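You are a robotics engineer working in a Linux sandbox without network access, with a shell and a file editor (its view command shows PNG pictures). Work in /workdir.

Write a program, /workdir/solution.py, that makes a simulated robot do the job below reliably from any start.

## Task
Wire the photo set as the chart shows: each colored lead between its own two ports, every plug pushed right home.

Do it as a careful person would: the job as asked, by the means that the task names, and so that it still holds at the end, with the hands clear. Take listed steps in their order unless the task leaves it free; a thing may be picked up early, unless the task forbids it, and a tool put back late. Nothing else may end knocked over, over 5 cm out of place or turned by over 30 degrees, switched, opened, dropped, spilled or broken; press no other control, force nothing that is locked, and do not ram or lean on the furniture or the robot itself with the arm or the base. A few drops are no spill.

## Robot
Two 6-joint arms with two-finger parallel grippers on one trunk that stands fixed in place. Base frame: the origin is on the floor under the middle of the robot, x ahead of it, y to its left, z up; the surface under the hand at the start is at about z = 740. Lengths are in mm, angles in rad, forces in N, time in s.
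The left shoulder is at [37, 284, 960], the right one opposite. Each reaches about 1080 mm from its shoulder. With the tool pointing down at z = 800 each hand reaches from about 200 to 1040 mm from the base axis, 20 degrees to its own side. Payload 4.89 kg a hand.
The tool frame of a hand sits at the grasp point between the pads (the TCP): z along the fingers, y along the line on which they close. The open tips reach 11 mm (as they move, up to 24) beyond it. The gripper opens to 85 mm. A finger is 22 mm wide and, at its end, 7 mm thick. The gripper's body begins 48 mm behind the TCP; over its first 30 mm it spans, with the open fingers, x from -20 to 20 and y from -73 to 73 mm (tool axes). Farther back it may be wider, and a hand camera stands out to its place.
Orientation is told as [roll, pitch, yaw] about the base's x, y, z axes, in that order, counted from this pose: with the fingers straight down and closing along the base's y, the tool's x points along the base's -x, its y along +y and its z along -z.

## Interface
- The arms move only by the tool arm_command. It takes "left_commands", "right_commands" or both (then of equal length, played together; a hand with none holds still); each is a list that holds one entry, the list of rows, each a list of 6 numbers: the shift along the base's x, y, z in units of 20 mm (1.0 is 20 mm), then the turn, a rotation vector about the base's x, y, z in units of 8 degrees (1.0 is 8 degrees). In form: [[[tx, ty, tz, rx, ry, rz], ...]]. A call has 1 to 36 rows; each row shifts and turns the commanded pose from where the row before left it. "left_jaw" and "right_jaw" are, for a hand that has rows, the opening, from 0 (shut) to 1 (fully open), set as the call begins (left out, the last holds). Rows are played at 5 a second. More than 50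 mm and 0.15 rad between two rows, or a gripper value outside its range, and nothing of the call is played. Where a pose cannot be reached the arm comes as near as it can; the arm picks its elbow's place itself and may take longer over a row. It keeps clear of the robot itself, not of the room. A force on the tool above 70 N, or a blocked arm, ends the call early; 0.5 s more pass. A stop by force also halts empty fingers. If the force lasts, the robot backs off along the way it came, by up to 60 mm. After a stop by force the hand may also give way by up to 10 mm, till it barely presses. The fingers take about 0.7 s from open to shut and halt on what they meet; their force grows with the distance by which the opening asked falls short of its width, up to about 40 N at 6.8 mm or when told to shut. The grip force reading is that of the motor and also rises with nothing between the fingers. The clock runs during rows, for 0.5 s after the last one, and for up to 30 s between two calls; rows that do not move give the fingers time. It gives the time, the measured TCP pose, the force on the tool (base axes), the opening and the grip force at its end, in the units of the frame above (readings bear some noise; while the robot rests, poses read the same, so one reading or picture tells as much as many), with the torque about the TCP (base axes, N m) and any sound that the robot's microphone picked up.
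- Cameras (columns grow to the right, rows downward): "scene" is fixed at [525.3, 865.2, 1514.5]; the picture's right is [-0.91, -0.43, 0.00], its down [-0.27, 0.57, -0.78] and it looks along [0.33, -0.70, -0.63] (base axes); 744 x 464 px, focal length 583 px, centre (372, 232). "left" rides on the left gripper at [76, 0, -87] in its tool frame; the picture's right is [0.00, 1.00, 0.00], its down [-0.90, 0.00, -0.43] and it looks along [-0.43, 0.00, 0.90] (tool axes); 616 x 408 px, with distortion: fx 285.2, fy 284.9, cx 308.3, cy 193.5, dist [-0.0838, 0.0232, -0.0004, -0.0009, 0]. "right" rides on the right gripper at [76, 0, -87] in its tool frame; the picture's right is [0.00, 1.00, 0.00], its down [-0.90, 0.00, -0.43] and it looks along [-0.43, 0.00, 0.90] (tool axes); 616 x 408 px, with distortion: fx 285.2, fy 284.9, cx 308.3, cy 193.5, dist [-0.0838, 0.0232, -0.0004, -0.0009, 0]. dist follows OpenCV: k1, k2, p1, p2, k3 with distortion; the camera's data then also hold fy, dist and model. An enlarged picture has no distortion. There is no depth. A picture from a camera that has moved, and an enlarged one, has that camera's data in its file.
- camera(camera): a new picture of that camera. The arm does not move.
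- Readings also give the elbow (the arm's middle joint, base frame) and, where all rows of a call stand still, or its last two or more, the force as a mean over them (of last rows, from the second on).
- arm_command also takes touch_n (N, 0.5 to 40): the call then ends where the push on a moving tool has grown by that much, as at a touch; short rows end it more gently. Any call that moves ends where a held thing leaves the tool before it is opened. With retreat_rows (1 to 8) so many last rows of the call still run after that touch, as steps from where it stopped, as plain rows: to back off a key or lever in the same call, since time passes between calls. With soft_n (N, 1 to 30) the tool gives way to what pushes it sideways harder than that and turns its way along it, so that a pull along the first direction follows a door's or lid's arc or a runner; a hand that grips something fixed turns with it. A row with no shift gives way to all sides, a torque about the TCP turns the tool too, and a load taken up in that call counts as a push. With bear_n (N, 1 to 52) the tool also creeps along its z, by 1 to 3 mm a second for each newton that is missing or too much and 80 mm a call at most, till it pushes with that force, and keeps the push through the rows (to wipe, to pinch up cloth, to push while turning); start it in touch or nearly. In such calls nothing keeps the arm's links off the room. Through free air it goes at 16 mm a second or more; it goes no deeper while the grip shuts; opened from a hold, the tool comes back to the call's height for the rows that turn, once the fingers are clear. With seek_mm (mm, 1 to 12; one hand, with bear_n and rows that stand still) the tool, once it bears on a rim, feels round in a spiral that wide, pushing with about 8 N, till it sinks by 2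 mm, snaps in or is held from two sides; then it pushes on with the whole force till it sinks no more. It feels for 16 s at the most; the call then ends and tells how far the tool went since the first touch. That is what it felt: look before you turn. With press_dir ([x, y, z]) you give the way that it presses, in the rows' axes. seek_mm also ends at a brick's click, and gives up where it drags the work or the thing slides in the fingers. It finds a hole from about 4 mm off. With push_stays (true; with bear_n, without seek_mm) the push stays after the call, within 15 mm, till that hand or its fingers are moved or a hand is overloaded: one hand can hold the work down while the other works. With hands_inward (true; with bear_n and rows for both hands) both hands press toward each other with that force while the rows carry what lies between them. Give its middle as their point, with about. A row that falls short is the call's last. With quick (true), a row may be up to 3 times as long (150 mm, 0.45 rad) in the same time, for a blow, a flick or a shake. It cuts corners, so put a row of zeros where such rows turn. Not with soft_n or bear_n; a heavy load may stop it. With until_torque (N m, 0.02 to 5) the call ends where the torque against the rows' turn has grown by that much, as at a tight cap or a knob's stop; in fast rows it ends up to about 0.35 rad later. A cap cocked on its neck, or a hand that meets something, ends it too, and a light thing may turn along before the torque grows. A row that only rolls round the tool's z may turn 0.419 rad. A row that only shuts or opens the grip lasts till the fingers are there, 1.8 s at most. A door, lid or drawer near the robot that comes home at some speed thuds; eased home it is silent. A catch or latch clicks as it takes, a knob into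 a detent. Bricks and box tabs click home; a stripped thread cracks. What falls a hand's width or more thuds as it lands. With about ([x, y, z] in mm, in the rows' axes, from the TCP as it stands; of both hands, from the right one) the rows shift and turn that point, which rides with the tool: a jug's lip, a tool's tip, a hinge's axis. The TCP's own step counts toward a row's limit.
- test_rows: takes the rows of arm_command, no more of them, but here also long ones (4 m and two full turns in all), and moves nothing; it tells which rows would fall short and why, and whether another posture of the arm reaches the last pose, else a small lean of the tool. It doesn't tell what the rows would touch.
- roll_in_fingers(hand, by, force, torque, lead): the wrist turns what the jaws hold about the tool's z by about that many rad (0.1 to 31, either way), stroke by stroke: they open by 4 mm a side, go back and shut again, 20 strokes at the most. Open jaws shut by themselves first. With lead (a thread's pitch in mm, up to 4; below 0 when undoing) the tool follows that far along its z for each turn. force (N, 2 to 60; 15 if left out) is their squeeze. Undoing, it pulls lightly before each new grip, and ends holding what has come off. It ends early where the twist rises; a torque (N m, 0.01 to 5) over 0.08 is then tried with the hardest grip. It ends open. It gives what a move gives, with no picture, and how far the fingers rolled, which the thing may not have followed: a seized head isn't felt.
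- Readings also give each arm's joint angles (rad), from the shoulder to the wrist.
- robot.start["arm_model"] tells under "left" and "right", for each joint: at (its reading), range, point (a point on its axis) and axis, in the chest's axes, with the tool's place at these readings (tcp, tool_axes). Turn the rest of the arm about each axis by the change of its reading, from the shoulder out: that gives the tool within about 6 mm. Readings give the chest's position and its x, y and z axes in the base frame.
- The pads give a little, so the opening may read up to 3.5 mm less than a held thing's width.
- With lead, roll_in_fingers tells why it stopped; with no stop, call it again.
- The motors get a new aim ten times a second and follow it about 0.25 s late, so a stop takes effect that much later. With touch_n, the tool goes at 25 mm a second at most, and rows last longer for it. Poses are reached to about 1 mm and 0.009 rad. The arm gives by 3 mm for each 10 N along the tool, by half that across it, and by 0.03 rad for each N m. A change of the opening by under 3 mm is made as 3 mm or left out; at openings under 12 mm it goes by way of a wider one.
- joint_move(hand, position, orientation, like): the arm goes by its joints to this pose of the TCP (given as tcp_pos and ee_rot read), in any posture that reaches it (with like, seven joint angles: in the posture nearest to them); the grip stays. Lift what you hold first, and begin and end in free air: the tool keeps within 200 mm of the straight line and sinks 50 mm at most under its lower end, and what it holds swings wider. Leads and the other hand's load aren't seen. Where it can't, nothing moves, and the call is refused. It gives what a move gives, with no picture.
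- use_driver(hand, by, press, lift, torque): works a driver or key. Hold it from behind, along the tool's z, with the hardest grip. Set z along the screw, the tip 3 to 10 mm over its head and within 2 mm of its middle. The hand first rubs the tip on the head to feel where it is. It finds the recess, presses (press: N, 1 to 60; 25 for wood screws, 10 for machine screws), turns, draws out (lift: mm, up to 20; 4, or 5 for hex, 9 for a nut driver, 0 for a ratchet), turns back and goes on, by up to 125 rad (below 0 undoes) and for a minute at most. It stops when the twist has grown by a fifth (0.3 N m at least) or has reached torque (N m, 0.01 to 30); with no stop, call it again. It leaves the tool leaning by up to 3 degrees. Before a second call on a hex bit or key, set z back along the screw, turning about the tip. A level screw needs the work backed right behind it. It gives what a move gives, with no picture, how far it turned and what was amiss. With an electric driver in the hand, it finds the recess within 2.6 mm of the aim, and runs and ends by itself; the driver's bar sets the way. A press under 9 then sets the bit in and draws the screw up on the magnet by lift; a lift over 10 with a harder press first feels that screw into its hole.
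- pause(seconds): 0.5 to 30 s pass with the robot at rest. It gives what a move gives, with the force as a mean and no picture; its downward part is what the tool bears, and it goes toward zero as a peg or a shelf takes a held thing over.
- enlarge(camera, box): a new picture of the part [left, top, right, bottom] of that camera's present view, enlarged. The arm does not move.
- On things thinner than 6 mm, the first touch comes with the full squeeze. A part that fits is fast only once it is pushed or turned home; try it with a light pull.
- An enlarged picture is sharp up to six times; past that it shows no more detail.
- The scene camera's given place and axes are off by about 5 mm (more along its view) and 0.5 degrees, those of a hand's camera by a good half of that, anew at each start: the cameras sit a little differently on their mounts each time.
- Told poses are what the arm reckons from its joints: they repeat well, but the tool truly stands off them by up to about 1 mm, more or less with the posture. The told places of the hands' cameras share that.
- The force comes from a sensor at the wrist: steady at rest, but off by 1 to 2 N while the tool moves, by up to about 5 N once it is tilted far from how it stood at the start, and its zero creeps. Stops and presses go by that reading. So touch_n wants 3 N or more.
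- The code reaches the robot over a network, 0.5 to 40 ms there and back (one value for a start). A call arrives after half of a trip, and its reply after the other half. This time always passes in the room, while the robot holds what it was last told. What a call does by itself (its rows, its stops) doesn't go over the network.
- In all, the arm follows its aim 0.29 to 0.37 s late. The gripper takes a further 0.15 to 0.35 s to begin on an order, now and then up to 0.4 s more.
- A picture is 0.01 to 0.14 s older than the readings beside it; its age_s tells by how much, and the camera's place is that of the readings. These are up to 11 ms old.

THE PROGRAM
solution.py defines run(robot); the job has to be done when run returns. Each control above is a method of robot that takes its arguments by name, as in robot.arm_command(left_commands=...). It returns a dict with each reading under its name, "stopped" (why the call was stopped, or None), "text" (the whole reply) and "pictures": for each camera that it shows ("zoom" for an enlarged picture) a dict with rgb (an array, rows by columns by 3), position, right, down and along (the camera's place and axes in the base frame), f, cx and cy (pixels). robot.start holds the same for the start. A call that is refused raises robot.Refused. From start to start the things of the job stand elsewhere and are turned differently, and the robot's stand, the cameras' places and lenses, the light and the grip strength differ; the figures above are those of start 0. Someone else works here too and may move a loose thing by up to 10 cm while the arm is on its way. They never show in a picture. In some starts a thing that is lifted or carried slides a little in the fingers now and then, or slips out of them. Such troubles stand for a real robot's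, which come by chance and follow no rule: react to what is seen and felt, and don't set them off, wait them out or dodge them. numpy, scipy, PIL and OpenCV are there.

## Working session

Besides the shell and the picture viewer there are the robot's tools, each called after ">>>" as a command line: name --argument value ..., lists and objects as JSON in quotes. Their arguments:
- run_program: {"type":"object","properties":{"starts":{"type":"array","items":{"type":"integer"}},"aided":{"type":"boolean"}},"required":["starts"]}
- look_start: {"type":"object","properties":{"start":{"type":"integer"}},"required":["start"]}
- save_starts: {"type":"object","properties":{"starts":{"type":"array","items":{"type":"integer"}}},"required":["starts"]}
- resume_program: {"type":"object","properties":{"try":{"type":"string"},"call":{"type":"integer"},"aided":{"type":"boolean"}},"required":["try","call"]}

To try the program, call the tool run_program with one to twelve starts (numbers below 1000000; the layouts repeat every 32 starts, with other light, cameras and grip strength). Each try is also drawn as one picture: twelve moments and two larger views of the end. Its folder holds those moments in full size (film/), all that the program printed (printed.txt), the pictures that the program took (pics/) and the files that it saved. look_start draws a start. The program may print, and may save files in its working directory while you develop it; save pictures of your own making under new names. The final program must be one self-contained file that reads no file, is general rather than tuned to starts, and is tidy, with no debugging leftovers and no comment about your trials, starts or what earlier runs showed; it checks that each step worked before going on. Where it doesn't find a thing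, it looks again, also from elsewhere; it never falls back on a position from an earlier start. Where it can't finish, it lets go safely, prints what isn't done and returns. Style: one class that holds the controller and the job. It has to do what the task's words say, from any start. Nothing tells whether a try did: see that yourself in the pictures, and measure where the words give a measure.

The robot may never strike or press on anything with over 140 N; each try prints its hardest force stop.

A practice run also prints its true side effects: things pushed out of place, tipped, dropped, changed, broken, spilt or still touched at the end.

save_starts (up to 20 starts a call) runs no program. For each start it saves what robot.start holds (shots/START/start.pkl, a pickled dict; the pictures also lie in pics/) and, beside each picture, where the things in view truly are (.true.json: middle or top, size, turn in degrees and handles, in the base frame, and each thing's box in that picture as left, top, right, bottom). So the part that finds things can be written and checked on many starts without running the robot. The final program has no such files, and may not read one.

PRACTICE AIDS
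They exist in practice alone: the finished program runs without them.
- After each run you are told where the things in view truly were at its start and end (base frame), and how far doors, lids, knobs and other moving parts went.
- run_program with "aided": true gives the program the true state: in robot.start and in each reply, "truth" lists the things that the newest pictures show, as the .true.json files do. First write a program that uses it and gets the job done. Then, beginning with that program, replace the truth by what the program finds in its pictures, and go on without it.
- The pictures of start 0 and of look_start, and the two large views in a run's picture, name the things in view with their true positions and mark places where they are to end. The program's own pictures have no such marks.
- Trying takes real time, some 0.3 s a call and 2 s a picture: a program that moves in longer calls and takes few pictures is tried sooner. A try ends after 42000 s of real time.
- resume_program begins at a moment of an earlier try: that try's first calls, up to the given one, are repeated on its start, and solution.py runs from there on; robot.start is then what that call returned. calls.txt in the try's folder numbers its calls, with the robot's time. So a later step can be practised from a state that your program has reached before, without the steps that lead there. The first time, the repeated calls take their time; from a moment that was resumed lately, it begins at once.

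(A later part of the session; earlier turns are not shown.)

>>> run_program --starts '[2,6,1,19,22,25,29,15]' --aided true

```text
start 2: the program ran to its end; ended at 1255 s after 498 calls; force stops 0; side effects: none; picture: runs/018_start2/film.png
truly, at the start (base frame, mm): yellow lead middle [895.0, 419.0, 742.0]; yellow plug middle [843.0, 294.0, 746.0], turned 169.0 degrees; yellow plug middle [896.0, 283.0, 746.0], turned 169.0 degrees; green lead middle [738.0, 480.0, 742.0]; green plug middle [770.0, 347.0, 746.0], turned -155.0 degrees; green plug middle [819.0, 370.0, 746.0], turned -155.0 degrees; red lead middle [719.0, -209.0, 742.0]; red plug middle [696.0, -75.0, 746.0], turned -2.0 degrees; red plug middle [750.0, -77.0, 746.0], turned -2.0 degrees; blue lead middle [823.0, -231.0, 742.0]; blue plug middle [838.0, -95.0, 746.0], turned -18.0 degrees; blue plug middle [889.0, -112.0, 746.0], turned -18.0 degrees
truly, at the end (base frame, mm): yellow lead middle [855.0, 276.0, 788.0]; yellow plug middle [838.0, 202.0, 784.0], turned -29.0 degrees; yellow plug middle [964.0, 329.0, 785.0], turned 113.0 degrees; green lead middle [922.0, 248.0, 817.0]; green plug middle [838.0, 154.0, 784.0], turned 15.0 degrees; green plug middle [947.0, 170.0, 784.0], turned 142.0 degrees; red lead middle [935.0, 60.0, 795.0]; red plug middle [838.0, 106.0, 785.0], turned -179.0 degrees; red plug middle [964.0, 15.0, 785.0], turned 179.0 degrees; blue lead middle [886.0, -73.0, 801.0]; blue plug middle [838.0, 58.0, 784.0], turned 173.0 degrees; blue plug middle [965.0, -120.0, 784.0], turned 51.0 degrees
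open: []
{'shift': 5, '  call': 3, 'red the plug does not come out of dimmer POWER': 1}

start 6: the program ran to its end; ended at 1465 s after 587 calls; force stops 0; side effects: none; picture: runs/018_start6/film.png
truly, at the start (base frame, mm): yellow lead middle [828.0, 371.0, 742.0]; yellow plug middle [768.0, 249.0, 746.0], turned 165.0 degrees; yellow plug middle [820.0, 235.0, 746.0], turned 165.0 degrees; green lead middle [714.0, 289.0, 742.0]; green plug middle [646.0, 171.0, 746.0], turned 162.0 degrees; green plug middle [697.0, 154.0, 746.0], turned 162.0 degrees; red lead middle [763.0, -289.0, 742.0]; red plug middle [723.0, -159.0, 746.0], turned 6.0 degrees; red plug middle [776.0, -154.0, 746.0], turned 6.0 degrees; blue lead middle [775.0, -193.0, 749.0]; blue plug middle [674.0, -101.0, 746.0], turned 32.0 degrees; blue plug middle [720.0, -72.0, 746.0], turned 32.0 degrees
truly, at the end (base frame, mm): yellow lead middle [836.0, 221.0, 801.0]; yellow plug middle [788.0, 102.0, 784.0], turned 30.0 degrees; yellow plug middle [915.0, 230.0, 784.0], turned 157.0 degrees; green lead middle [858.0, 129.0, 801.0]; green plug middle [788.0, 54.0, 784.0], turned 15.0 degrees; green plug middle [897.0, 70.0, 784.0], turned 142.0 degrees; red lead middle [878.0, -76.0, 787.0]; red plug middle [788.0, 6.0, 785.0], turned 180.0 degrees; red plug middle [913.0, -85.0, 785.0], turned -1.0 degrees; blue lead middle [864.0, -139.0, 803.0]; blue plug middle [788.0, -42.0, 784.0], turned 173.0 degrees; blue plug middle [915.0, -220.0, 784.0], turned 23.0 degrees
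open: []
{'  call': 7, 'red something lies over battery': 1, 'red the plug did not go into battery': 1, 'red the flat plug lies askew in the fingers': 2, 'shift': 6, 'seek': 1, 'blue the plug did not go into right lamp': 1, 'touch': 2, "blue something is in the fingers' way": 2}

start 1: the program ran to its end; ended at 758 s after 332 calls; force stops 0; side effects: none; picture: runs/018_start1/film.png
truly, at the start (base frame, mm): yellow lead middle [826.0, 288.0, 743.0]; yellow plug middle [829.0, 172.0, 746.0], turned 168.0 degrees; yellow plug middle [881.0, 160.0, 746.0], turned 171.0 degrees; green lead middle [796.0, 361.0, 742.0]; green plug middle [774.0, 226.0, 746.0], turned -177.0 degrees; green plug middle [828.0, 229.0, 747.0], turned -178.0 degrees; red lead middle [630.0, -310.0, 742.0]; red plug middle [649.0, -176.0, 746.0], turned -20.0 degrees; red plug middle [700.0, -194.0, 746.0], turned -20.0 degrees; blue lead middle [802.0, -302.0, 742.0]; blue plug middle [796.0, -166.0, 746.0], turned -9.0 degrees; blue plug middle [850.0, -174.0, 746.0], turned -9.0 degrees
truly, at the end (base frame, mm): yellow lead middle [855.0, 154.0, 845.0]; yellow plug middle [788.0, 102.0, 784.0], turned 142.0 degrees; yellow plug middle [915.0, 230.0, 784.0], turned 112.0 degrees; green lead middle [857.0, 141.0, 837.0]; green plug middle [788.0, 54.0, 784.0], turned 90.0 degrees; green plug middle [897.0, 70.0, 785.0], turned 143.0 degrees; red lead middle [872.0, -73.0, 788.0]; red plug middle [788.0, 6.0, 785.0], turned 179.0 degrees; red plug middle [913.0, -85.0, 785.0], turned 180.0 degrees; blue lead middle [825.0, -180.0, 797.0]; blue plug middle [788.0, -42.0, 784.0], turned 97.0 degrees; blue plug middle [915.0, -220.0, 784.0], turned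 22.0 degrees
open: []
{'shift': 1, 'regrip': 3, 'blue the plug did not go into dimmer LAMP B': 1}

start 19: the program ran to its end; ended at 853 s after 327 calls; force stops 0; side effects: none; picture: runs/018_start19/film.png
truly, at the start (base frame, mm): yellow lead middle [804.0, 339.0, 742.0]; yellow plug middle [790.0, 203.0, 746.0], turned -175.0 degrees; yellow plug middle [844.0, 209.0, 746.0], turned -175.0 degrees; green lead middle [731.0, 406.0, 742.0]; green plug middle [707.0, 272.0, 746.0], turned -179.0 degrees; green plug middle [761.0, 274.0, 746.0], turned -179.0 degrees; red lead middle [808.0, -274.0, 743.0]; red plug middle [759.0, -146.0, 746.0], turned 11.0 degrees; red plug middle [813.0, -140.0, 746.0], turned 9.0 degrees; blue lead middle [824.0, -338.0, 754.0]; blue plug middle [814.0, -200.0, 749.0], turned 4.0 degrees; blue plug middle [862.0, -213.0, 746.0], turned -22.0 degrees
truly, at the end (base frame, mm): yellow lead middle [849.0, 210.0, 802.0]; yellow plug middle [788.0, 102.0, 784.0], turned 52.0 degrees; yellow plug middle [915.0, 230.0, 784.0], turned 166.0 degrees; green lead middle [874.0, 145.0, 820.0]; green plug middle [788.0, 54.0, 784.0], turned -7.0 degrees; green plug middle [897.0, 70.0, 784.0], turned 142.0 degrees; red lead middle [857.0, -83.0, 796.0]; red plug middle [788.0, 6.0, 785.0], turned 179.0 degrees; red plug middle [913.0, -85.0, 785.0], turned 178.0 degrees; blue lead middle [842.0, -125.0, 797.0]; blue plug middle [788.0, -42.0, 784.0], turned 105.0 degrees
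open: []
{'shift': 4, '  call': 1, 'touch': 1, 'seek': 1}

start 22: the program ran to its end; ended at 2907 s after 1249 calls; force stops 0; side effects: none; picture: runs/018_start22/film.png
truly, at the start (base frame, mm): yellow lead middle [699.0, 276.0, 746.0]; yellow plug middle [672.0, 144.0, 746.0], turned -179.0 degrees; yellow plug middle [726.0, 145.0, 746.0], turned -179.0 degrees; green lead middle [806.0, 399.0, 742.0]; green plug middle [733.0, 284.0, 746.0], turned 159.0 degrees; green plug middle [784.0, 265.0, 746.0], turned 159.0 degrees; red lead middle [697.0, -150.0, 742.0]; red plug middle [670.0, -17.0, 746.0], turned 0.0 degrees; red plug middle [724.0, -17.0, 746.0], turned 0.0 degrees; blue lead middle [823.0, -261.0, 742.0]; blue plug middle [769.0, -136.0, 746.0], turned 12.0 degrees; blue plug middle [822.0, -125.0, 746.0], turned 12.0 degrees
truly, at the end (base frame, mm): yellow lead middle [858.0, 265.0, 812.0]; yellow plug middle [788.0, 152.0, 784.0], turned 76.0 degrees; yellow plug middle [915.0, 279.0, 785.0], turned 163.0 degrees; green lead middle [810.0, 389.0, 742.0]; green plug middle [769.0, 267.0, 746.0], turned 172.0 degrees; green plug middle [783.0, 255.0, 746.0], turned 162.0 degrees; red lead middle [844.0, -115.0, 766.0]; red plug middle [731.0, -27.0, 746.0], turned 6.0 degrees; red plug middle [914.0, -35.0, 785.0], turned 180.0 degrees; blue lead middle [820.0, -127.0, 795.0]; blue plug middle [788.0, 8.0, 784.0], turned 136.0 degrees; blue plug middle [915.0, -170.0, 784.0], turned 28.0 degrees
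open: ['dimmer MOTOR', 'dimmer POWER', 'turntable']
{'shift': 6, 'seek': 3, '  call': 24, 'yellow the plug did not go into left lamp': 1, 'touch': 20, 'green the fingers did not close on the plug': 16, "green something is in the fingers' way": 2, "red something is in the fingers' way": 14, 'red the plug did not go into dimmer POWER': 1}

start 25: the program ran to its end; ended at 784 s after 326 calls; force stops 0; side effects: none; picture: runs/018_start25/film.png
truly, at the start (base frame, mm): yellow lead middle [821.0, 441.0, 743.0]; yellow plug middle [776.0, 312.0, 746.0], turned 171.0 degrees; yellow plug middle [829.0, 305.0, 746.0], turned 172.0 degrees; green lead middle [737.0, 328.0, 742.0]; green plug middle [655.0, 220.0, 746.0], turned 154.0 degrees; green plug middle [703.0, 196.0, 746.0], turned 154.0 degrees; red lead middle [818.0, -291.0, 742.0]; red plug middle [770.0, -164.0, 746.0], turned 10.0 degrees; red plug middle [823.0, -156.0, 746.0], turned 10.0 degrees; blue lead middle [756.0, -136.0, 743.0]; blue plug middle [667.0, -39.0, 746.0], turned 36.0 degrees; blue plug middle [710.0, -7.0, 746.0], turned 36.0 degrees; sample mug middle [1033.0, 102.0, 830.0], turned -70.0 degrees
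truly, at the end (base frame, mm): yellow lead middle [839.0, 263.0, 796.0]; yellow plug middle [788.0, 152.0, 784.0], turned 0.0 degrees; yellow plug middle [915.0, 280.0, 784.0], turned 165.0 degrees; green lead middle [850.0, 188.0, 822.0]; green plug middle [788.0, 104.0, 784.0], turned 15.0 degrees; green plug middle [897.0, 120.0, 784.0], turned 149.0 degrees; red lead middle [894.0, -29.0, 805.0]; red plug middle [788.0, 56.0, 785.0], turned 178.0 degrees; red plug middle [913.0, -35.0, 785.0], turned 180.0 degrees; blue lead middle [873.0, -73.0, 804.0]; blue plug middle [788.0, 8.0, 784.0], turned 82.0 degrees; blue plug middle [915.0, -170.0, 784.0], turned 67.0 degrees
open: []
{'seek': 1, 'regrip': 2, 'yellow the plug did not go into dimmer LAMP A': 1, 'left the plug slipped out of the fingers': 1, 'shift': 1}

start 29: the program ran to its end; ended at 656 s after 266 calls; force stops 0; side effects: none; picture: runs/018_start29/film.png
truly, at the start (base frame, mm): yellow lead middle [735.0, 327.0, 743.0]; yellow plug middle [797.0, 207.0, 747.0], turned -142.0 degrees; yellow plug middle [840.0, 240.0, 747.0], turned -142.0 degrees; green lead middle [768.0, 294.0, 744.0]; green plug middle [685.0, 186.0, 746.0], turned 156.0 degrees; green plug middle [734.0, 163.0, 746.0], turned 155.0 degrees; red lead middle [759.0, -302.0, 742.0]; red plug middle [664.0, -205.0, 746.0], turned 33.0 degrees; red plug middle [710.0, -176.0, 746.0], turned 33.0 degrees; blue lead middle [904.0, -230.0, 756.0]; blue plug middle [800.0, -147.0, 746.0], turned 32.0 degrees; blue plug middle [846.0, -118.0, 746.0], turned 32.0 degrees
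truly, at the end (base frame, mm): yellow lead middle [895.0, 162.0, 856.0]; yellow plug middle [788.0, 102.0, 784.0], turned 172.0 degrees; yellow plug middle [915.0, 230.0, 784.0], turned 165.0 degrees; green lead middle [848.0, 141.0, 849.0]; green plug middle [788.0, 54.0, 784.0], turned 90.0 degrees; green plug middle [897.0, 70.0, 784.0], turned 142.0 degrees; red lead middle [877.0, -73.0, 790.0]; red plug middle [788.0, 6.0, 785.0], turned 180.0 degrees; red plug middle [913.0, -85.0, 785.0], turned 179.0 degrees; blue lead middle [872.0, -179.0, 836.0]; blue plug middle [788.0, -42.0, 784.0], turned 172.0 degrees; blue plug middle [915.0, -220.0, 784.0], turned 166.0 degrees
open: []
{'shift': 1}

start 15: the program ran to its end; ended at 675 s after 274 calls; force stops 0; side effects: none; picture: runs/018_start15/film.png
truly, at the start (base frame, mm): yellow lead middle [802.0, 340.0, 743.0]; yellow plug middle [809.0, 204.0, 746.0], turned -167.0 degrees; yellow plug middle [861.0, 218.0, 746.0], turned -166.0 degrees; green lead middle [773.0, 383.0, 743.0]; green plug middle [698.0, 270.0, 746.0], turned 158.0 degrees; green plug middle [747.0, 251.0, 747.0], turned 161.0 degrees; red lead middle [624.0, -237.0, 741.0]; red plug middle [653.0, -105.0, 746.0], turned -24.0 degrees; red plug middle [702.0, -126.0, 746.0], turned -24.0 degrees; blue lead middle [791.0, -329.0, 742.0]; blue plug middle [770.0, -194.0, 746.0], turned -3.0 degrees; blue plug middle [824.0, -197.0, 746.0], turned -3.0 degrees; sample mug middle [1033.0, 52.0, 830.0], turned -70.0 degrees
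truly, at the end (base frame, mm): yellow lead middle [811.0, 223.0, 800.0]; yellow plug middle [788.0, 102.0, 784.0], turned 172.0 degrees; yellow plug middle [915.0, 229.0, 785.0], turned 166.0 degrees; green lead middle [873.0, 143.0, 833.0]; green plug middle [897.0, 70.0, 784.0], turned 143.0 degrees; green plug middle [788.0, 54.0, 785.0], turned -157.0 degrees; red lead middle [870.0, -74.0, 788.0]; red plug middle [788.0, 6.0, 785.0], turned 179.0 degrees; red plug middle [913.0, -85.0, 785.0], turned 179.0 degrees; blue lead middle [832.0, -171.0, 802.0]; blue plug middle [788.0, -42.0, 784.0], turned 180.0 degrees
open: []
{'shift': 1, 'regrip': 1}
```

```bash
cd /workdir; grep -v -E "check|  call" runs/018_start22/log.txt | cut -c1-150 | head -62
```

```text
[14 t23] origin [787.91  79.   740.01]
[21 t39]   loose yellow [-61.  72.   7.] dir -88 tilt [ 1. -4.] (13.0, 13.0) fit 0.97 True
[21 t39]   loose yellow [-115.   71.    7.] dir -88 tilt [1. 1.] (13.0, 13.0) fit 0.95 True
[21 t39] shift ('yellow', 'left', 90, 1) (4.0, 4.0) [-58.74 134.8    2.  ] 22.0 3.84
[25 t57] grip 2.9 31.2 [-0.01  0.   -0.79]
[26 t60] lay down [ 44.82 239.02  26.79] 0.77
[38 t97]   loose yellow [-112.   69.    7.] dir -106 tilt [ 1. -0.] (13.0, 13.0) fit 0.96 True
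[38 t97]   loose yellow [ 20. 191.  14.] dir -114 tilt [-20. -11.] (13.0, 13.0) fit 0.95 False
[38 t97] plan left lamp ('yellow', 'left', 60, 1) open 20.0 lean 202.5 cost 5.8 5.47
[40 t108] close [805.79 268.73 754.04] [-0.9  -1.35 -0.33] [-0.   -0.04  0.01] fit 0.98 False
[43 t114] grip 13.3 30.8 [ 0.4  -0.   -1.01]
[46 t125]   truth hover off(plug axes) [ 0.44 -0.85 -2.99] tilt 2 yaw 114.0
[52 t133] press [-0.23 -0.97] 9.5:2 9.2:10 9.2:16 9.3:23
[54 t135]   truth rim off(plug axes) [ 0.51 -1.11 -3.06] tilt 0 yaw 114.0
[55 t143] seek [-3.83 -5.67  2.1 ] None stopped in row 3 (left hand): the arm was blocked (forearm on something outside)
[57 t146] press [-3.43 -5.37] 2.5:-11 3.1:1
[60 t149] press [-3.23 -5.67] 3.5:-0 4.1:-0 4.1:1
[61 t149]   truth failed off(plug axes) [ 0.34 -0.7  -2.78] tilt 6 yaw 116.0
[61 t149] TROUBLE wire_plug yellow the plug did not go into left lamp
[62 t149]   truth lost off(plug axes) [ 0.34 -0.7  -2.78] tilt 6 yaw 116.0
[63 t151] lay down [ 46.72 249.53  29.86] 1.77
[89 t210]   loose yellow [-100.  107.    7.] dir -137 tilt [-0.  2.] (13.0, 13.0) fit 0.97 True
[89 t210]   loose yellow [ 44. 234.  17.] dir -106 tilt [-23. -10.] (13.0, 13.0) fit 0.97 False
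[89 t210] plan left lamp ('yellow', 'left', 38, 1) open 31.0 lean 255.0 cost 0.16 0.0
[91 t224] close [831.08 312.93 756.88] [ 0.04 -0.54 -0.61] [-0.02 -0.07  0.02] fit 0.97 False
[94 t232] grip 13.3 31.0 [-0.19 -0.    0.48]
[97 t243]   truth hover off(plug axes) [ 2.91  0.17 -5.45] tilt 4 yaw 166.0
[102 t250] press [ 0.04 -0.1 ] 11.6:6 11.5:12 11.6:21
[104 t251]   truth rim off(plug axes) [ 2.36 -0.65 -5.55] tilt 4 yaw 166.0
[105 t263] seek [-0.86 -7.3   6.47] None stopped in row 3 (left hand): it sank and bears again, or is held from two sides
[111 t270] press [-1.56 -7.  ] 6.4:7 6.1:14 5.4:20 1.9:21 snap 1.7:28 1.0:34
[121 t292]   loose yellow [-80. 104.   7.] dir -141 tilt [-0.  3.] (13.0, 13.0) fit 0.95 True
[121 t292] plan dimmer LAMP A ('yellow', 'left', 63, -1) open 24.0 lean 187.5 cost 6.96 6.29
[121 t292] shift ('yellow', 'left', 90, -1) (13.0, 13.0) [-80.37 103.56   6.79] 31.0 0.33
[123 t305] close [706.15 180.85 746.51] [-1.   -1.4  -0.28] [0.04 0.04 0.  ] fit 0.97 True
[126 t311] grip 12.7 30.7 [ 0.1  -0.    0.28]
[127 t314] lay down [-74.85 119.11  26.22] 0.53
[139 t348]   loose yellow [-74. 124.   7.] dir -107 tilt [-0. -2.] (13.0, 13.0) fit 0.96 True
[139 t348] plan dimmer LAMP A ('yellow', 'left', 38, 1) open 31.0 lean 255.0 cost 0.83 0.8
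[141 t359] close [710.66 201.85 746.51] [-2.87 -0.54 -0.4 ] [-0.02 -0.04 -0.01] fit 0.97 True
[144 t366] grip 13.3 30.6 [0.14 0.   0.07]
[147 t378]   truth hover off(plug axes) [ 0.44 -0.38 -0.93] tilt 1 yaw 76.0
[155 t389] press [ 0.23 -0.9 ] 8.9:2 6.3:5 4.8:10 1.7:10 snap 0.3:15 0.2:24
[165 t411]   loose green [-15. 195.  13.] dir -87 tilt [ 3. 28.] (13.0, 13.0) fit 0.77 False
[165 t411] plan turntable ('green', 'left', 38, 1) open 31.0 lean 240.0 cost 0.23 0.0
[167 t422] close [770.6  275.1  753.95] [-1.2   1.18  1.19] [-0.03  0.05 -0.04] fit 0.73 False
[169 t426] touch [ 0.13 -0.03  3.4 ]
[171 t429] grip 0.0 24.7 [ 3.7   0.   -2.55]
[171 t429] TROUBLE wire_plug green the fingers did not close on the plug
[194 t476]   loose green [-16. 195.  13.] dir -88 tilt [  2. -20.] (13.0, 13.0) fit 0.78 False
[194 t476] plan turntable ('green', 'left', 45, 1) open 31.0 lean 180.0 cost 0.94 0.3
[196 t486] close [770.16 274.88 753.6 ] [-1.47  0.81  0.87] [-0.01  0.07 -0.06] fit 0.75 False
[198 t490] touch [0.78 0.34 4.12]
[198 t490] TROUBLE wire_plug green something is in the fingers' way
[220 t534]   loose green [-16. 195.  13.] dir -88 tilt [  1. -36.] (13.0, 13.0) fit 0.77 False
[220 t534] plan turntable ('green', 'left', 38, 1) open 31.0 lean 210.0 cost 1.43 1.0
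[222 t545] close [770.68 275.02 754.21] [-0.95  0.98  1.2 ] [-0.03  0.02 -0.03] fit 0.72 False
[224 t549] touch [-0.77 -0.04  2.52]
[226 t552] grip 0.0 24.9 [ 2.82  0.   -1.73]
[226 t552] TROUBLE wire_plug green the fingers did not close on the plug
[249 t599]   loose green [-13. 194.   7.] dir -84 tilt [ -0. -11.] (13.0, 13.0) fit 0.77 True
[249 t599] plan turntable ('green', 'left', 45, 1) open 31.0 lean 247.5 cost 2.16 1.3
```

```bash
cd /workdir && ls && wc -l src/* && cat src/00_head.py src/10_init.py src/20_move.py
```

```text
build.sh
exp.sh
pics
runs
shots
solution.py
src
start0
tmp
  114 src/00_head.py
   33 src/10_init.py
  247 src/20_move.py
  391 src/30_see.py
  457 src/40_job.py
   57 src/90_dev.py
 1299 total
"""Wire the photo set: each coloured lead between the two ports that the chart gives it.

The ports face up and the plugs lie flat, so a plug is taken with the hand slanted, turned
upright over its port and pressed till it snaps. The hands' cameras find ports, plugs and
cords, and check at the end that every plug is home.
Lengths are in mm, angles in rad, forces in N.
"""
from collections import Counter
from types import SimpleNamespace

import cv2
import numpy as np
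from scipy import ndimage
from scipy.optimize import least_squares
from scipy.spatial import cKDTree
from scipy.spatial.transform import Rotation

HANDS = ("left", "right")
SIDE = {"left": 1, "right": -1}
OTHER = {"left": "right", "right": "left"}
UP = np.array([0.0, 0.0, 1.0])
TABLE_Z = 740.0
BOX_HEIGHT = 34.5

# The set's own frame: origin amid the dimmer's ports, x toward the backdrop, y to the left.
PORTS = {
    "dimmer LAMP A": (0, 72), "dimmer MOTOR": (0, 24),
    "dimmer POWER": (0, -24), "dimmer LAMP B": (0, -72),
    "left lamp": (127, 200), "turntable": (109, 40),
    "battery": (125, -115), "right lamp": (127, -250),
}
# The chart, in an order that keeps finished leads out of the hand's way.
WIRING = {
    "yellow": ("left lamp", "dimmer LAMP A"),
    "green": ("turntable", "dimmer MOTOR"),
    "red": ("battery", "dimmer POWER"),
    "blue": ("right lamp", "dimmer LAMP B"),
}
# What stands on the table, as x from, x to, y from, y to, height.
FURNITURE = np.array([
    (-38, 27, -97, 97, 35), (-19, 7, -121, 121, 7),            # dimmer and its lugs
    (95, 256, 170, 230, 35), (163, 187, 146, 254, 7),          # left lamp
    (95, 256, -280, -220, 35), (163, 187, -304, -196, 7),      # right lamp
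    (188, 282, 175, 225, 150), (188, 282, -275, -225, 150),    # lamp heads
    (78, 180, 12, 68, 35), (112, 138, -13, 93, 7),             # turntable's motor
    (170, 310, -28, 108, 45), (195, 290, -40, 85, 142),        # turntable and mug
    (92, 198, -148, -82, 35), (132, 158, -172, -58, 7),        # battery
    (315, 470, -190, 230, 260), (255, 480, 225, 660, 290),     # backdrop and chart
], float)
TABLE_FRONT = -165.0

# Hue (degrees), its tolerance and the saturation of each lead, against a grey table.
COLOURS = {"red": (2, 13, 0.75), "yellow": (51, 8, 0.78), "green": (112, 30, 0.52), "blue": (218, 13, 0.65)}
PLUG_WIDTH = {"red": 18.0, "yellow": 13.0, "green": 13.0, "blue": 13.0}
PLUG_THICKNESS, PLUG_BODY, PLUG_PIN, PLUG_SLEEVE = 13.0, 30.0, 9.5, 10.0
CORD_THICKNESS, CORD_REACH = 4.0, 350.0
# Over the table: where a hand clears the cords' arches, and where no cord can still hang on it.
CRUISE_HEIGHT, FREE_HEIGHT = 150.0, 230.0

TOOL_DOWN = np.diag([-1.0, 1.0, -1.0])
CAMERA_AT = np.array([76.0, 0.0, -87.0])
CAMERA_TILT = np.arctan2(0.43, 0.90)
FINGER_HEEL = np.array([-11.0, 0.0, 24.0])
FULL_OPENING = 85.0
MOVING_JOINTS = [0, 1, 3, 4, 5, 6]

# Ways to hold a plug: the fingers' slant to it (degrees), the camera over (1) or behind (-1) it, and a cost.
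HOLDS = ((38, 1, 0.0), (45, 1, 0.3), (52, 1, 0.7), (60, 1, 1.2), (55, -1, 2.8), (63, -1, 3.2), (72, -1, 3.8))
STEEP_HOLDS = tuple((slant, camera, abs(slant - 80) / 30) for slant in (50, 65, 78, 90, 105, 120) for camera in (1, -1))
CORD_HOLDS = tuple((slant, camera, abs(slant - 90) / 30) for slant in (65, 90, 115) for camera in (1, -1))
# Where a hand looks from: distance, turn toward its own side and forward tilt (degrees).
PORT_STANCES = ((370, 0, 18), (330, -50, 22), (300, 35, 12))
CHECK_STANCES = ((280, 0, 30), (280, -45, 30), (280, 40, 25), (330, 0, 0), (340, -25, 20), (340, 20, 35))
PLUG_STANCES = ((360, 0, 0), (320, -60, 15), (320, 50, 15), (300, -25, 25), (300, 25, 25), (400, 0, 25))


def unit(v):
    return np.asarray(v, float) / np.linalg.norm(v)


def turn(rotvec):
    return Rotation.from_rotvec(rotvec).as_matrix()


def turn_between(a, b):
    """The rotation vector that takes the axes a to the axes b."""
    return Rotation.from_matrix(b @ np.swapaxes(a, -1, -2)).as_rotvec()


def angle_about(axis, a, b):
    """The turn about the axis that takes the direction a to the direction b."""
    return np.arctan2(np.cross(a, b) @ axis, np.sum(a * b, axis=-1) - (a @ axis) * (b @ axis))


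def rotate(axes, vectors):
    return np.einsum("...ij,...j->...i", axes, vectors)


def axes_along(ahead, top):
    """Axes with x along ahead and z as near to top as can be."""
    ahead = unit(ahead)
    side = unit(np.cross(top, ahead))
    return np.column_stack([ahead, side, np.cross(ahead, side)])


def heading(angle):
    return np.array([np.cos(angle), np.sin(angle), 0.0])


def corners(low, high):
    return np.array([(x, y, z) for x in (low[0], high[0]) for y in (low[1], high[1])
                     for z in (low[2], high[2])], float)




class Wirer:
    """The controller and the job. A step that fails raises RuntimeError, and the job looks again."""

    def __init__(self, robot):
        self.robot = robot
        self.state = robot.start
        self.arms = {hand: self.read_arm(hand) for hand in HANDS}
        self.mount = {hand: np.zeros(6) for hand in HANDS}
        self.white = {hand: np.full(3, 180.0) for hand in HANDS}
        self.origin, self.set_axes, self.ports = None, np.eye(3), {}
        self.wired, self.standing = {}, {}
        self.loose = {colour: [] for colour in WIRING}
        self.cords = {colour: np.zeros((0, 4)) for colour in WIRING}
        self.held = {hand: None for hand in HANDS}
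        self.failures = Counter()

    def call(self, name, **arguments):
        try:
            reply = getattr(self.robot, name)(**arguments)
        except self.robot.Refused as refusal:
            raise RuntimeError(f"{name} was refused: {refusal}") from refusal
        self.state = {**self.state, **reply}
        return reply

    def pose(self, hand):
        axes = Rotation.from_euler("xyz", self.state[hand + "_ee_rot"]).as_matrix() @ TOOL_DOWN
        return np.array(self.state[hand + "_tcp_pos"], float), axes

    def opening(self, hand):
        return self.state[hand + "_grip_width"]

    # ------------------------------------------------------------------ the arms

    def read_arm(self, hand):
        """The arm's joints as they stand at the start, in the base frame."""
        model = self.robot.start["arm_model"][hand]
        chest, chest_axes = np.array(self.state["chest position"]), np.array(self.state["chest axes"])
        at, limits, points, lines = (np.array(model[key], float)[MOVING_JOINTS]
                                     for key in ("at", "range", "point", "axis"))
        points, lines = chest + points @ chest_axes, np.array([unit(line) for line in lines @ chest_axes])
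        limits = limits + (0.06, -0.06)
        limits[2, 0], limits[4] = 0.25, (0.3, np.pi - 0.3)
        return SimpleNamespace(
            at=at, limits=limits, points=points, lines=lines, tcp=chest + model["tcp"] @ chest_axes,
            axes=Rotation.from_matrix((model["tool_axes"] @ chest_axes).T).as_matrix(),
            wrist=points[5] + lines[5] * ((points[4] - points[5]) @ lines[5]))

    def forward(self, hand, joints):
        """For rows of joint angles: the tool's places, its axes and the places of the joints."""
        arm = self.arms[hand]
        axes, shift, points = np.tile(np.eye(3), (len(joints), 1, 1)), 0, []
        for point, line, angles in zip(arm.points, arm.lines, (joints - arm.at).T):
            points.append(axes @ point + shift)
            step = turn(line * angles[:, None])
            shift, axes = shift + rotate(axes, point - step @ point), axes @ step
        points.insert(5, axes @ arm.wrist + shift)
        return axes @ arm.tcp + shift, axes @ arm.axes, np.stack(points, axis=1)

    def inverse(self, hand, places, axes):
        """Joint angles for rows of tool poses, in the posture that the arm starts in, and which exist."""
        arm = self.arms[hand]
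        (pan, lift, bend, pitch, swing, roll), points = arm.lines, arm.points
        change = axes @ arm.axes.T
        wrist = places + change @ (arm.wrist - arm.tcp) - points[0]
        home = arm.wrist - points[0]
        aside = home @ lift
        ahead = np.sqrt(np.maximum(np.sum(np.cross(wrist, pan) ** 2, axis=1) - aside ** 2, 1))
        panned = angle_about(pan, ahead[:, None] * unit(home - aside * lift - (home @ pan) * pan) + aside * lift, wrist)
        undo = turn(-pan * panned[:, None])
        wrist, change = points[0] + rotate(undo, wrist), undo @ change
        pitched = angle_about(lift, np.cross(lift, roll), np.cross(lift, change @ roll))
        link = turn(lift * pitched[:, None])
        change = np.swapaxes(link, 1, 2) @ change
        swung = angle_about(swing, roll, change @ roll)
        rolled = angle_about(roll, swing, turn(-swing * swung[:, None]) @ change @ swing)
        span = wrist - link @ (arm.wrist - points[3]) - points[1]
        upper, fore = points[2] - points[1], points[3] - points[2]
        a, b, c = (np.linalg.norm(np.cross(v, lift), axis=-1) for v in (upper, fore, span))
        bent = np.arccos(np.clip((c * c - a * a - b * b) / (2 * a * b), -1, 1)) - angle_about(bend, upper, fore)
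        lifted = angle_about(lift, upper + turn(bend * bent[:, None]) @ fore, span)
        joints = arm.at + np.column_stack(
            [panned, lifted, bent, (pitched - lifted - bent * (bend @ lift)) * (pitch @ lift), swung, rolled])
        middle = arm.limits.mean(axis=1)
        joints = middle + (joints - middle + np.pi) % (2 * np.pi) - np.pi
        return joints, np.all((joints > arm.limits[:, 0]) & (joints < arm.limits[:, 1]), axis=1)

    def joints(self, hand):
        return np.array(self.state[hand + "_joint angles"], float)[MOVING_JOINTS]

    # ------------------------------------------------------------------ keeping clear

    @staticmethod
    def finger_tip(opening):
        return FINGER_HEEL[2] - 13 * (opening / FULL_OPENING) ** 2.3

    def gripper_balls(self, opening):
        """The gripper as balls (x, y, z, radius) in the tool's frame; the pads' come first."""
        half, tip = opening / 2, self.finger_tip(opening)
        pad = [(x, half + 3.7, tip - back, 4) for x in (-7.5, 0, 7.5) for back in (3.5, 11, 19)]
        finger = [(-5, half + 5, tip - 26, 9), (5, half + 5, tip - 26, 9), (0, half + 13, tip - 43, 16),
                  (0, half + 18, tip - 57, 20), (0, half / 2 + 32, -50, 22), (0, 48, -69, 24),
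                  (0, 20, -72, 29), (0, 12, -97, 38)]
        body = [(0, 0, -128, 49), (80, 0, -97, 26), (55, 0, -112, 20), (-42, 0, -100, 24)]
        mirror = np.array([(1, 1, 1, 1), (1, -1, 1, 1)])[:, None]
        return np.vstack([*(pad * mirror), *(finger * mirror), body])

    def balls(self, hand, joints, opening, plug=None):
        """Gripper, arm and held plug as balls in the base frame, for rows of joint angles."""
        places, axes, points = self.forward(hand, joints)
        tool = self.gripper_balls(opening)
        if plug is not None:
            tool = np.vstack([tool, [(*(plug.centre + plug.axes[:, 0] * ahead), radius)
                                     for ahead, radius in ((21, 4), (8, 8), (-8, 8))]])
        links = [points[:, i] + share * (points[:, i + 1] - points[:, i])
                 for i, shares in ((2, (0, 0.2, 0.4, 0.6, 0.8)), (3, (0.15, 0.55)), (4, (-0.1, 0.5)), (5, (-0.1, 0.6)))
                 for share in shares]
        centres = np.concatenate([places[:, None] + tool[:, :3] @ np.swapaxes(axes, 1, 2), np.stack(links, axis=1)], axis=1)
        return centres, np.r_[tool[:, 3], np.full(7, 85.0), np.full(4, 58.0)]

    def clearance(self, hand, joints, opening, plug=None, ignore=(), working=False):
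        """The least gap to everything known, for rows of joint angles.

        Ports and loose plugs in ignore don't count. For a hand at work, the surface
        under the pads doesn't count either, since they are meant to come close to it.
        """
        centres, radii = self.balls(hand, joints, opening, plug)
        other, other_radii = self.balls(OTHER[hand], self.joints(OTHER[hand])[None], self.opening(OTHER[hand]))
        things = [(*centre, radius + 15) for centre, radius in zip(other[0], other_radii) if radius > 15]
        things = [] if working else things
        things += [(*(loose.centre + loose.axes[:, 0] * ahead), radius + loose.size[0] / 2 - 6.5)
                   for plugs in self.loose.values() for loose in plugs if all(loose is not each for each in ignore)
                   for ahead, radius in ((20, 3), (9, 7.5), (0, 7.5), (-9, 7.5), (-19, 4))]
        gaps = np.full(centres.shape[:2], 1000.0)
        for *centre, radius in things:
            gaps = np.minimum(gaps, np.linalg.norm(centres - centre, axis=-1) - radius)
        if self.origin is None:
            return (np.minimum(gaps, centres[..., 2] - TABLE_Z - 160) - radii).min(axis=1)
        boxes = [(TABLE_FRONT, 1000, -1000, 1000, 0), *FURNITURE]
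        for port in set(self.wired | self.standing) - {each for each in ignore if isinstance(each, str)}:
            x, y = PORTS[port]
            boxes += [(x - 9, x + 9, y - 8, y + 8, BOX_HEIGHT + PLUG_BODY), (x - 3, x + 3, y - 3, y + 3, BOX_HEIGHT + 55)]
        for box, gap in zip(boxes, self.gap_to(boxes, centres)):
            spared = working & (radii < 10) & (centres[..., 2] - radii > self.origin[2] + box[4])
            gaps = np.minimum(gaps, np.where(spared, 1000, gap))
        return (gaps - radii).min(axis=1)

    def gap_to(self, boxes, points):
        """For each box on the table, the signed distance of the points from it."""
        x, y, z = np.moveaxis(self.in_set(points), -1, 0)
        gaps = []
        for near, far, right, left, top in boxes:
            dx, dy, dz = np.maximum(near - x, x - far), np.maximum(right - y, y - left), z - top
            outside = np.sqrt(np.maximum(dx, 0) ** 2 + np.maximum(dy, 0) ** 2 + np.maximum(dz, 0) ** 2)
            gaps.append(outside + np.minimum(np.maximum(np.maximum(dx, dy), dz), 0))
        return np.array(gaps)

    def tangle(self, hand, joints, opening, plug):
        """How much the other leads' cords are in the way of hand and plug, from 0 to 3, for rows of joint angles."""
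        cords = np.vstack([cord[:, :3] for colour, cord in self.cords.items() if colour != plug.colour])
        if not len(cords):
            return np.zeros(len(joints))
        centres, radii = self.balls(hand, joints, opening, plug)
        depth = radii + CORD_THICKNESS - cKDTree(cords).query(centres, distance_upper_bound=60)[0]
        return np.minimum(0.4 * np.clip(depth / 5, 0, 1).sum(axis=1), 3)

    # ------------------------------------------------------------------ moving

    @staticmethod
    def line(start, goal, shares):
        """Poses at these shares of the straight way between two poses."""
        return (start[0] + shares[:, None] * (goal[0] - start[0]),
                turn(shares[:, None] * turn_between(start[1], goal[1])) @ start[1])

    def route(self, hand, start, goal, opening, plug=None, direct=False):
        """A way between two poses that the arm can follow clear of everything, or None.

        It leads up, across over the cords and down, and never pulls a half wired lead taut.
        """
        ends, exists = self.inverse(hand, np.array([start[0], goal[0]]), np.array([start[1], goal[1]]))
        if not exists[1]:
            return None
        margin = min(15.0, self.clearance(hand, ends, opening, plug).min() - 1)
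        anchors = [self.ports[port] + UP * PLUG_BODY for port in (WIRING[plug.colour] if plug else ())
                   if port in self.wired]
        time = np.linspace(0, 1, 321)
        ramp = np.clip(np.minimum(time, 1 - time) / 0.2, 0, 1)
        levels = [(CRUISE_HEIGHT + more, wait) for more in (0, 50, 110, 180, 240, -40) for wait in (0.2, 0.08, 0)]
        for level, wait in [(0, 0)] * direct + levels + [(0, 0)]:
            shares = np.clip((time - wait) / (1 - 2 * wait), 0, 1)
            straight = self.line(start, goal, shares)
            swung = self.forward(hand, ends[0] + shares[:, None] * (ends[1] - ends[0]))
            swung_places = swung[0] + self.line((start[0] - swung[0][0], start[1]), (goal[0] - swung[0][-1], goal[1]), shares)[0]
            heights = straight[0][:, 2] + ramp * np.maximum(TABLE_Z + level - straight[0][:, 2], 0)
            for places, axes in (straight, (straight[0], swung[1]), (swung_places, swung[1])):
                places = np.column_stack([places[:, :2], heights])
                joints, exists = self.inverse(hand, places[::5], axes[::5])
                pull = [np.linalg.norm(places - anchor, axis=1) for anchor in anchors]
                if (exists[2:].all() and np.abs(np.diff(joints, axis=0)).max() < 0.3
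                        and all(each.max() < max(CORD_REACH, each[0] + 10) for each in pull)
                        and self.clearance(hand, joints, opening, plug).min() >= margin):
                    return places, axes
        return None

    def play(self, hand, places, axes, stride=40.0, **options):
        """Follow a finely sampled way, in rows of about stride mm. Tells why it stopped, if it did."""
        effort = np.maximum(np.linalg.norm(np.diff(places, axis=0), axis=1) / stride,
                            np.linalg.norm(turn_between(axes[:-1], axes[1:]), axis=1) / 0.11)
        kept = 1 + np.flatnonzero(np.diff(np.floor(np.cumsum(effort)), append=np.inf))
        place, tool = self.pose(hand)
        places, axes = np.vstack([place, places[kept]]), np.concatenate([[tool], axes[kept]])
        rows = np.column_stack([np.diff(places, axis=0) / 20, turn_between(axes[:-1], axes[1:]) / np.radians(8)])
        for first in range(0, len(rows), 36):
            if self.call("arm_command", **{hand + "_commands": [rows[first:first + 36].tolist()]}, **options)["stopped"]:
                return self.state["stopped"]
        place, tool = self.pose(hand)
        if np.linalg.norm(place - places[-1]) > 8 or np.linalg.norm(turn_between(tool, axes[-1])) > 0.06:
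            return "it fell short"
        return None

    def slide(self, hand, place, axes=None, **options):
        """Move straight. Tells why it stopped, if it did."""
        start = self.pose(hand)
        goal = place, start[1] if axes is None else axes
        return self.play(hand, *self.line(start, goal, np.linspace(0, 1, 201)), **options)

    def travel(self, hand, goal, opening=None, direct=False):
        """Go to a pose by a clear way, opening the jaws so far as it begins.

        Among the cords the hand goes slowly and feels; if it is held up, it goes back the way it came.
        """
        way = self.route(hand, self.pose(hand), goal, max(self.opening(hand), opening or 0), self.held[hand], direct)
        if way is None:
            raise RuntimeError(f"no clear way for the {hand} hand")
        places, axes = way
        options = {} if opening is None else {hand + "_jaw": opening / FULL_OPENING}
        if places[:, 2].min() < TABLE_Z + CRUISE_HEIGHT + 10:
            options["touch_n"] = 10
        stopped = self.play(hand, places, axes, **options)
        if stopped:
            place, tool = self.pose(hand)
            reached = np.argmin(np.linalg.norm(places - place, axis=1) + 100 * np.linalg.norm(turn_between(axes, tool), axis=1))
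            self.play(hand, places[max(reached, 1)::-1], axes[max(reached, 1)::-1], touch_n=35)
            raise RuntimeError(f"the {hand} hand did not arrive: {stopped}")

    def withdraw(self, hand):
        """Turn the empty hand upright and lift it over the set, so that a cord on it slides off.

        If a cord holds it back, it turns upright first, low down, and then to other sides.
        """
        place, tool = self.pose(hand)
        if place[2] > TABLE_Z + CRUISE_HEIGHT + 10:
            return
        upright = turn(unit(np.cross(tool[:, 2], -UP) + 1e-9) * np.arccos(np.clip(-tool[2, 2], -1, 1))) @ tool
        tops = np.r_[place[:2], TABLE_Z + FREE_HEIGHT] - np.outer(np.arange(20, 300, 30), unit(place * (1, 1, 0)))
        for swing, first_rise in ((0, 0), (0, 15), (1.2, 25), (-1.2, 25), (2.4, 40), (-2.4, 40)):
            axes = turn(UP * swing) @ upright
            top = tops[np.argmax(self.inverse(hand, tops + 20 * UP, np.tile(axes, (len(tops), 1, 1)))[1])]
            try:
                if first_rise:
                    self.travel(hand, (np.r_[top[:2], place[2] + first_rise], axes), direct=True)
                return self.travel(hand, (top, axes), direct=True)
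            except RuntimeError as trouble:
                self.note("TROUBLE withdraw", swing, first_rise, str(trouble)[:60])
        raise RuntimeError(f"the {hand} hand is caught")

    def hold_still(self, hand, rows, **options):
        return self.call("arm_command", **{hand + "_commands": [[[0.0] * 6] * rows]}, **options)

    def set_jaws(self, hand, opening):
        self.hold_still(hand, 4, **{hand + "_jaw": opening / FULL_OPENING})

    def park(self, hand):
        """Take the hand out of the way, to its own side."""
        place = np.array([520.0, 430.0 * SIDE[hand], 1020.0])
        if np.linalg.norm(self.pose(hand)[0] - place) > 20:
            self.withdraw(hand)
            self.travel(hand, (place, TOOL_DOWN))
```

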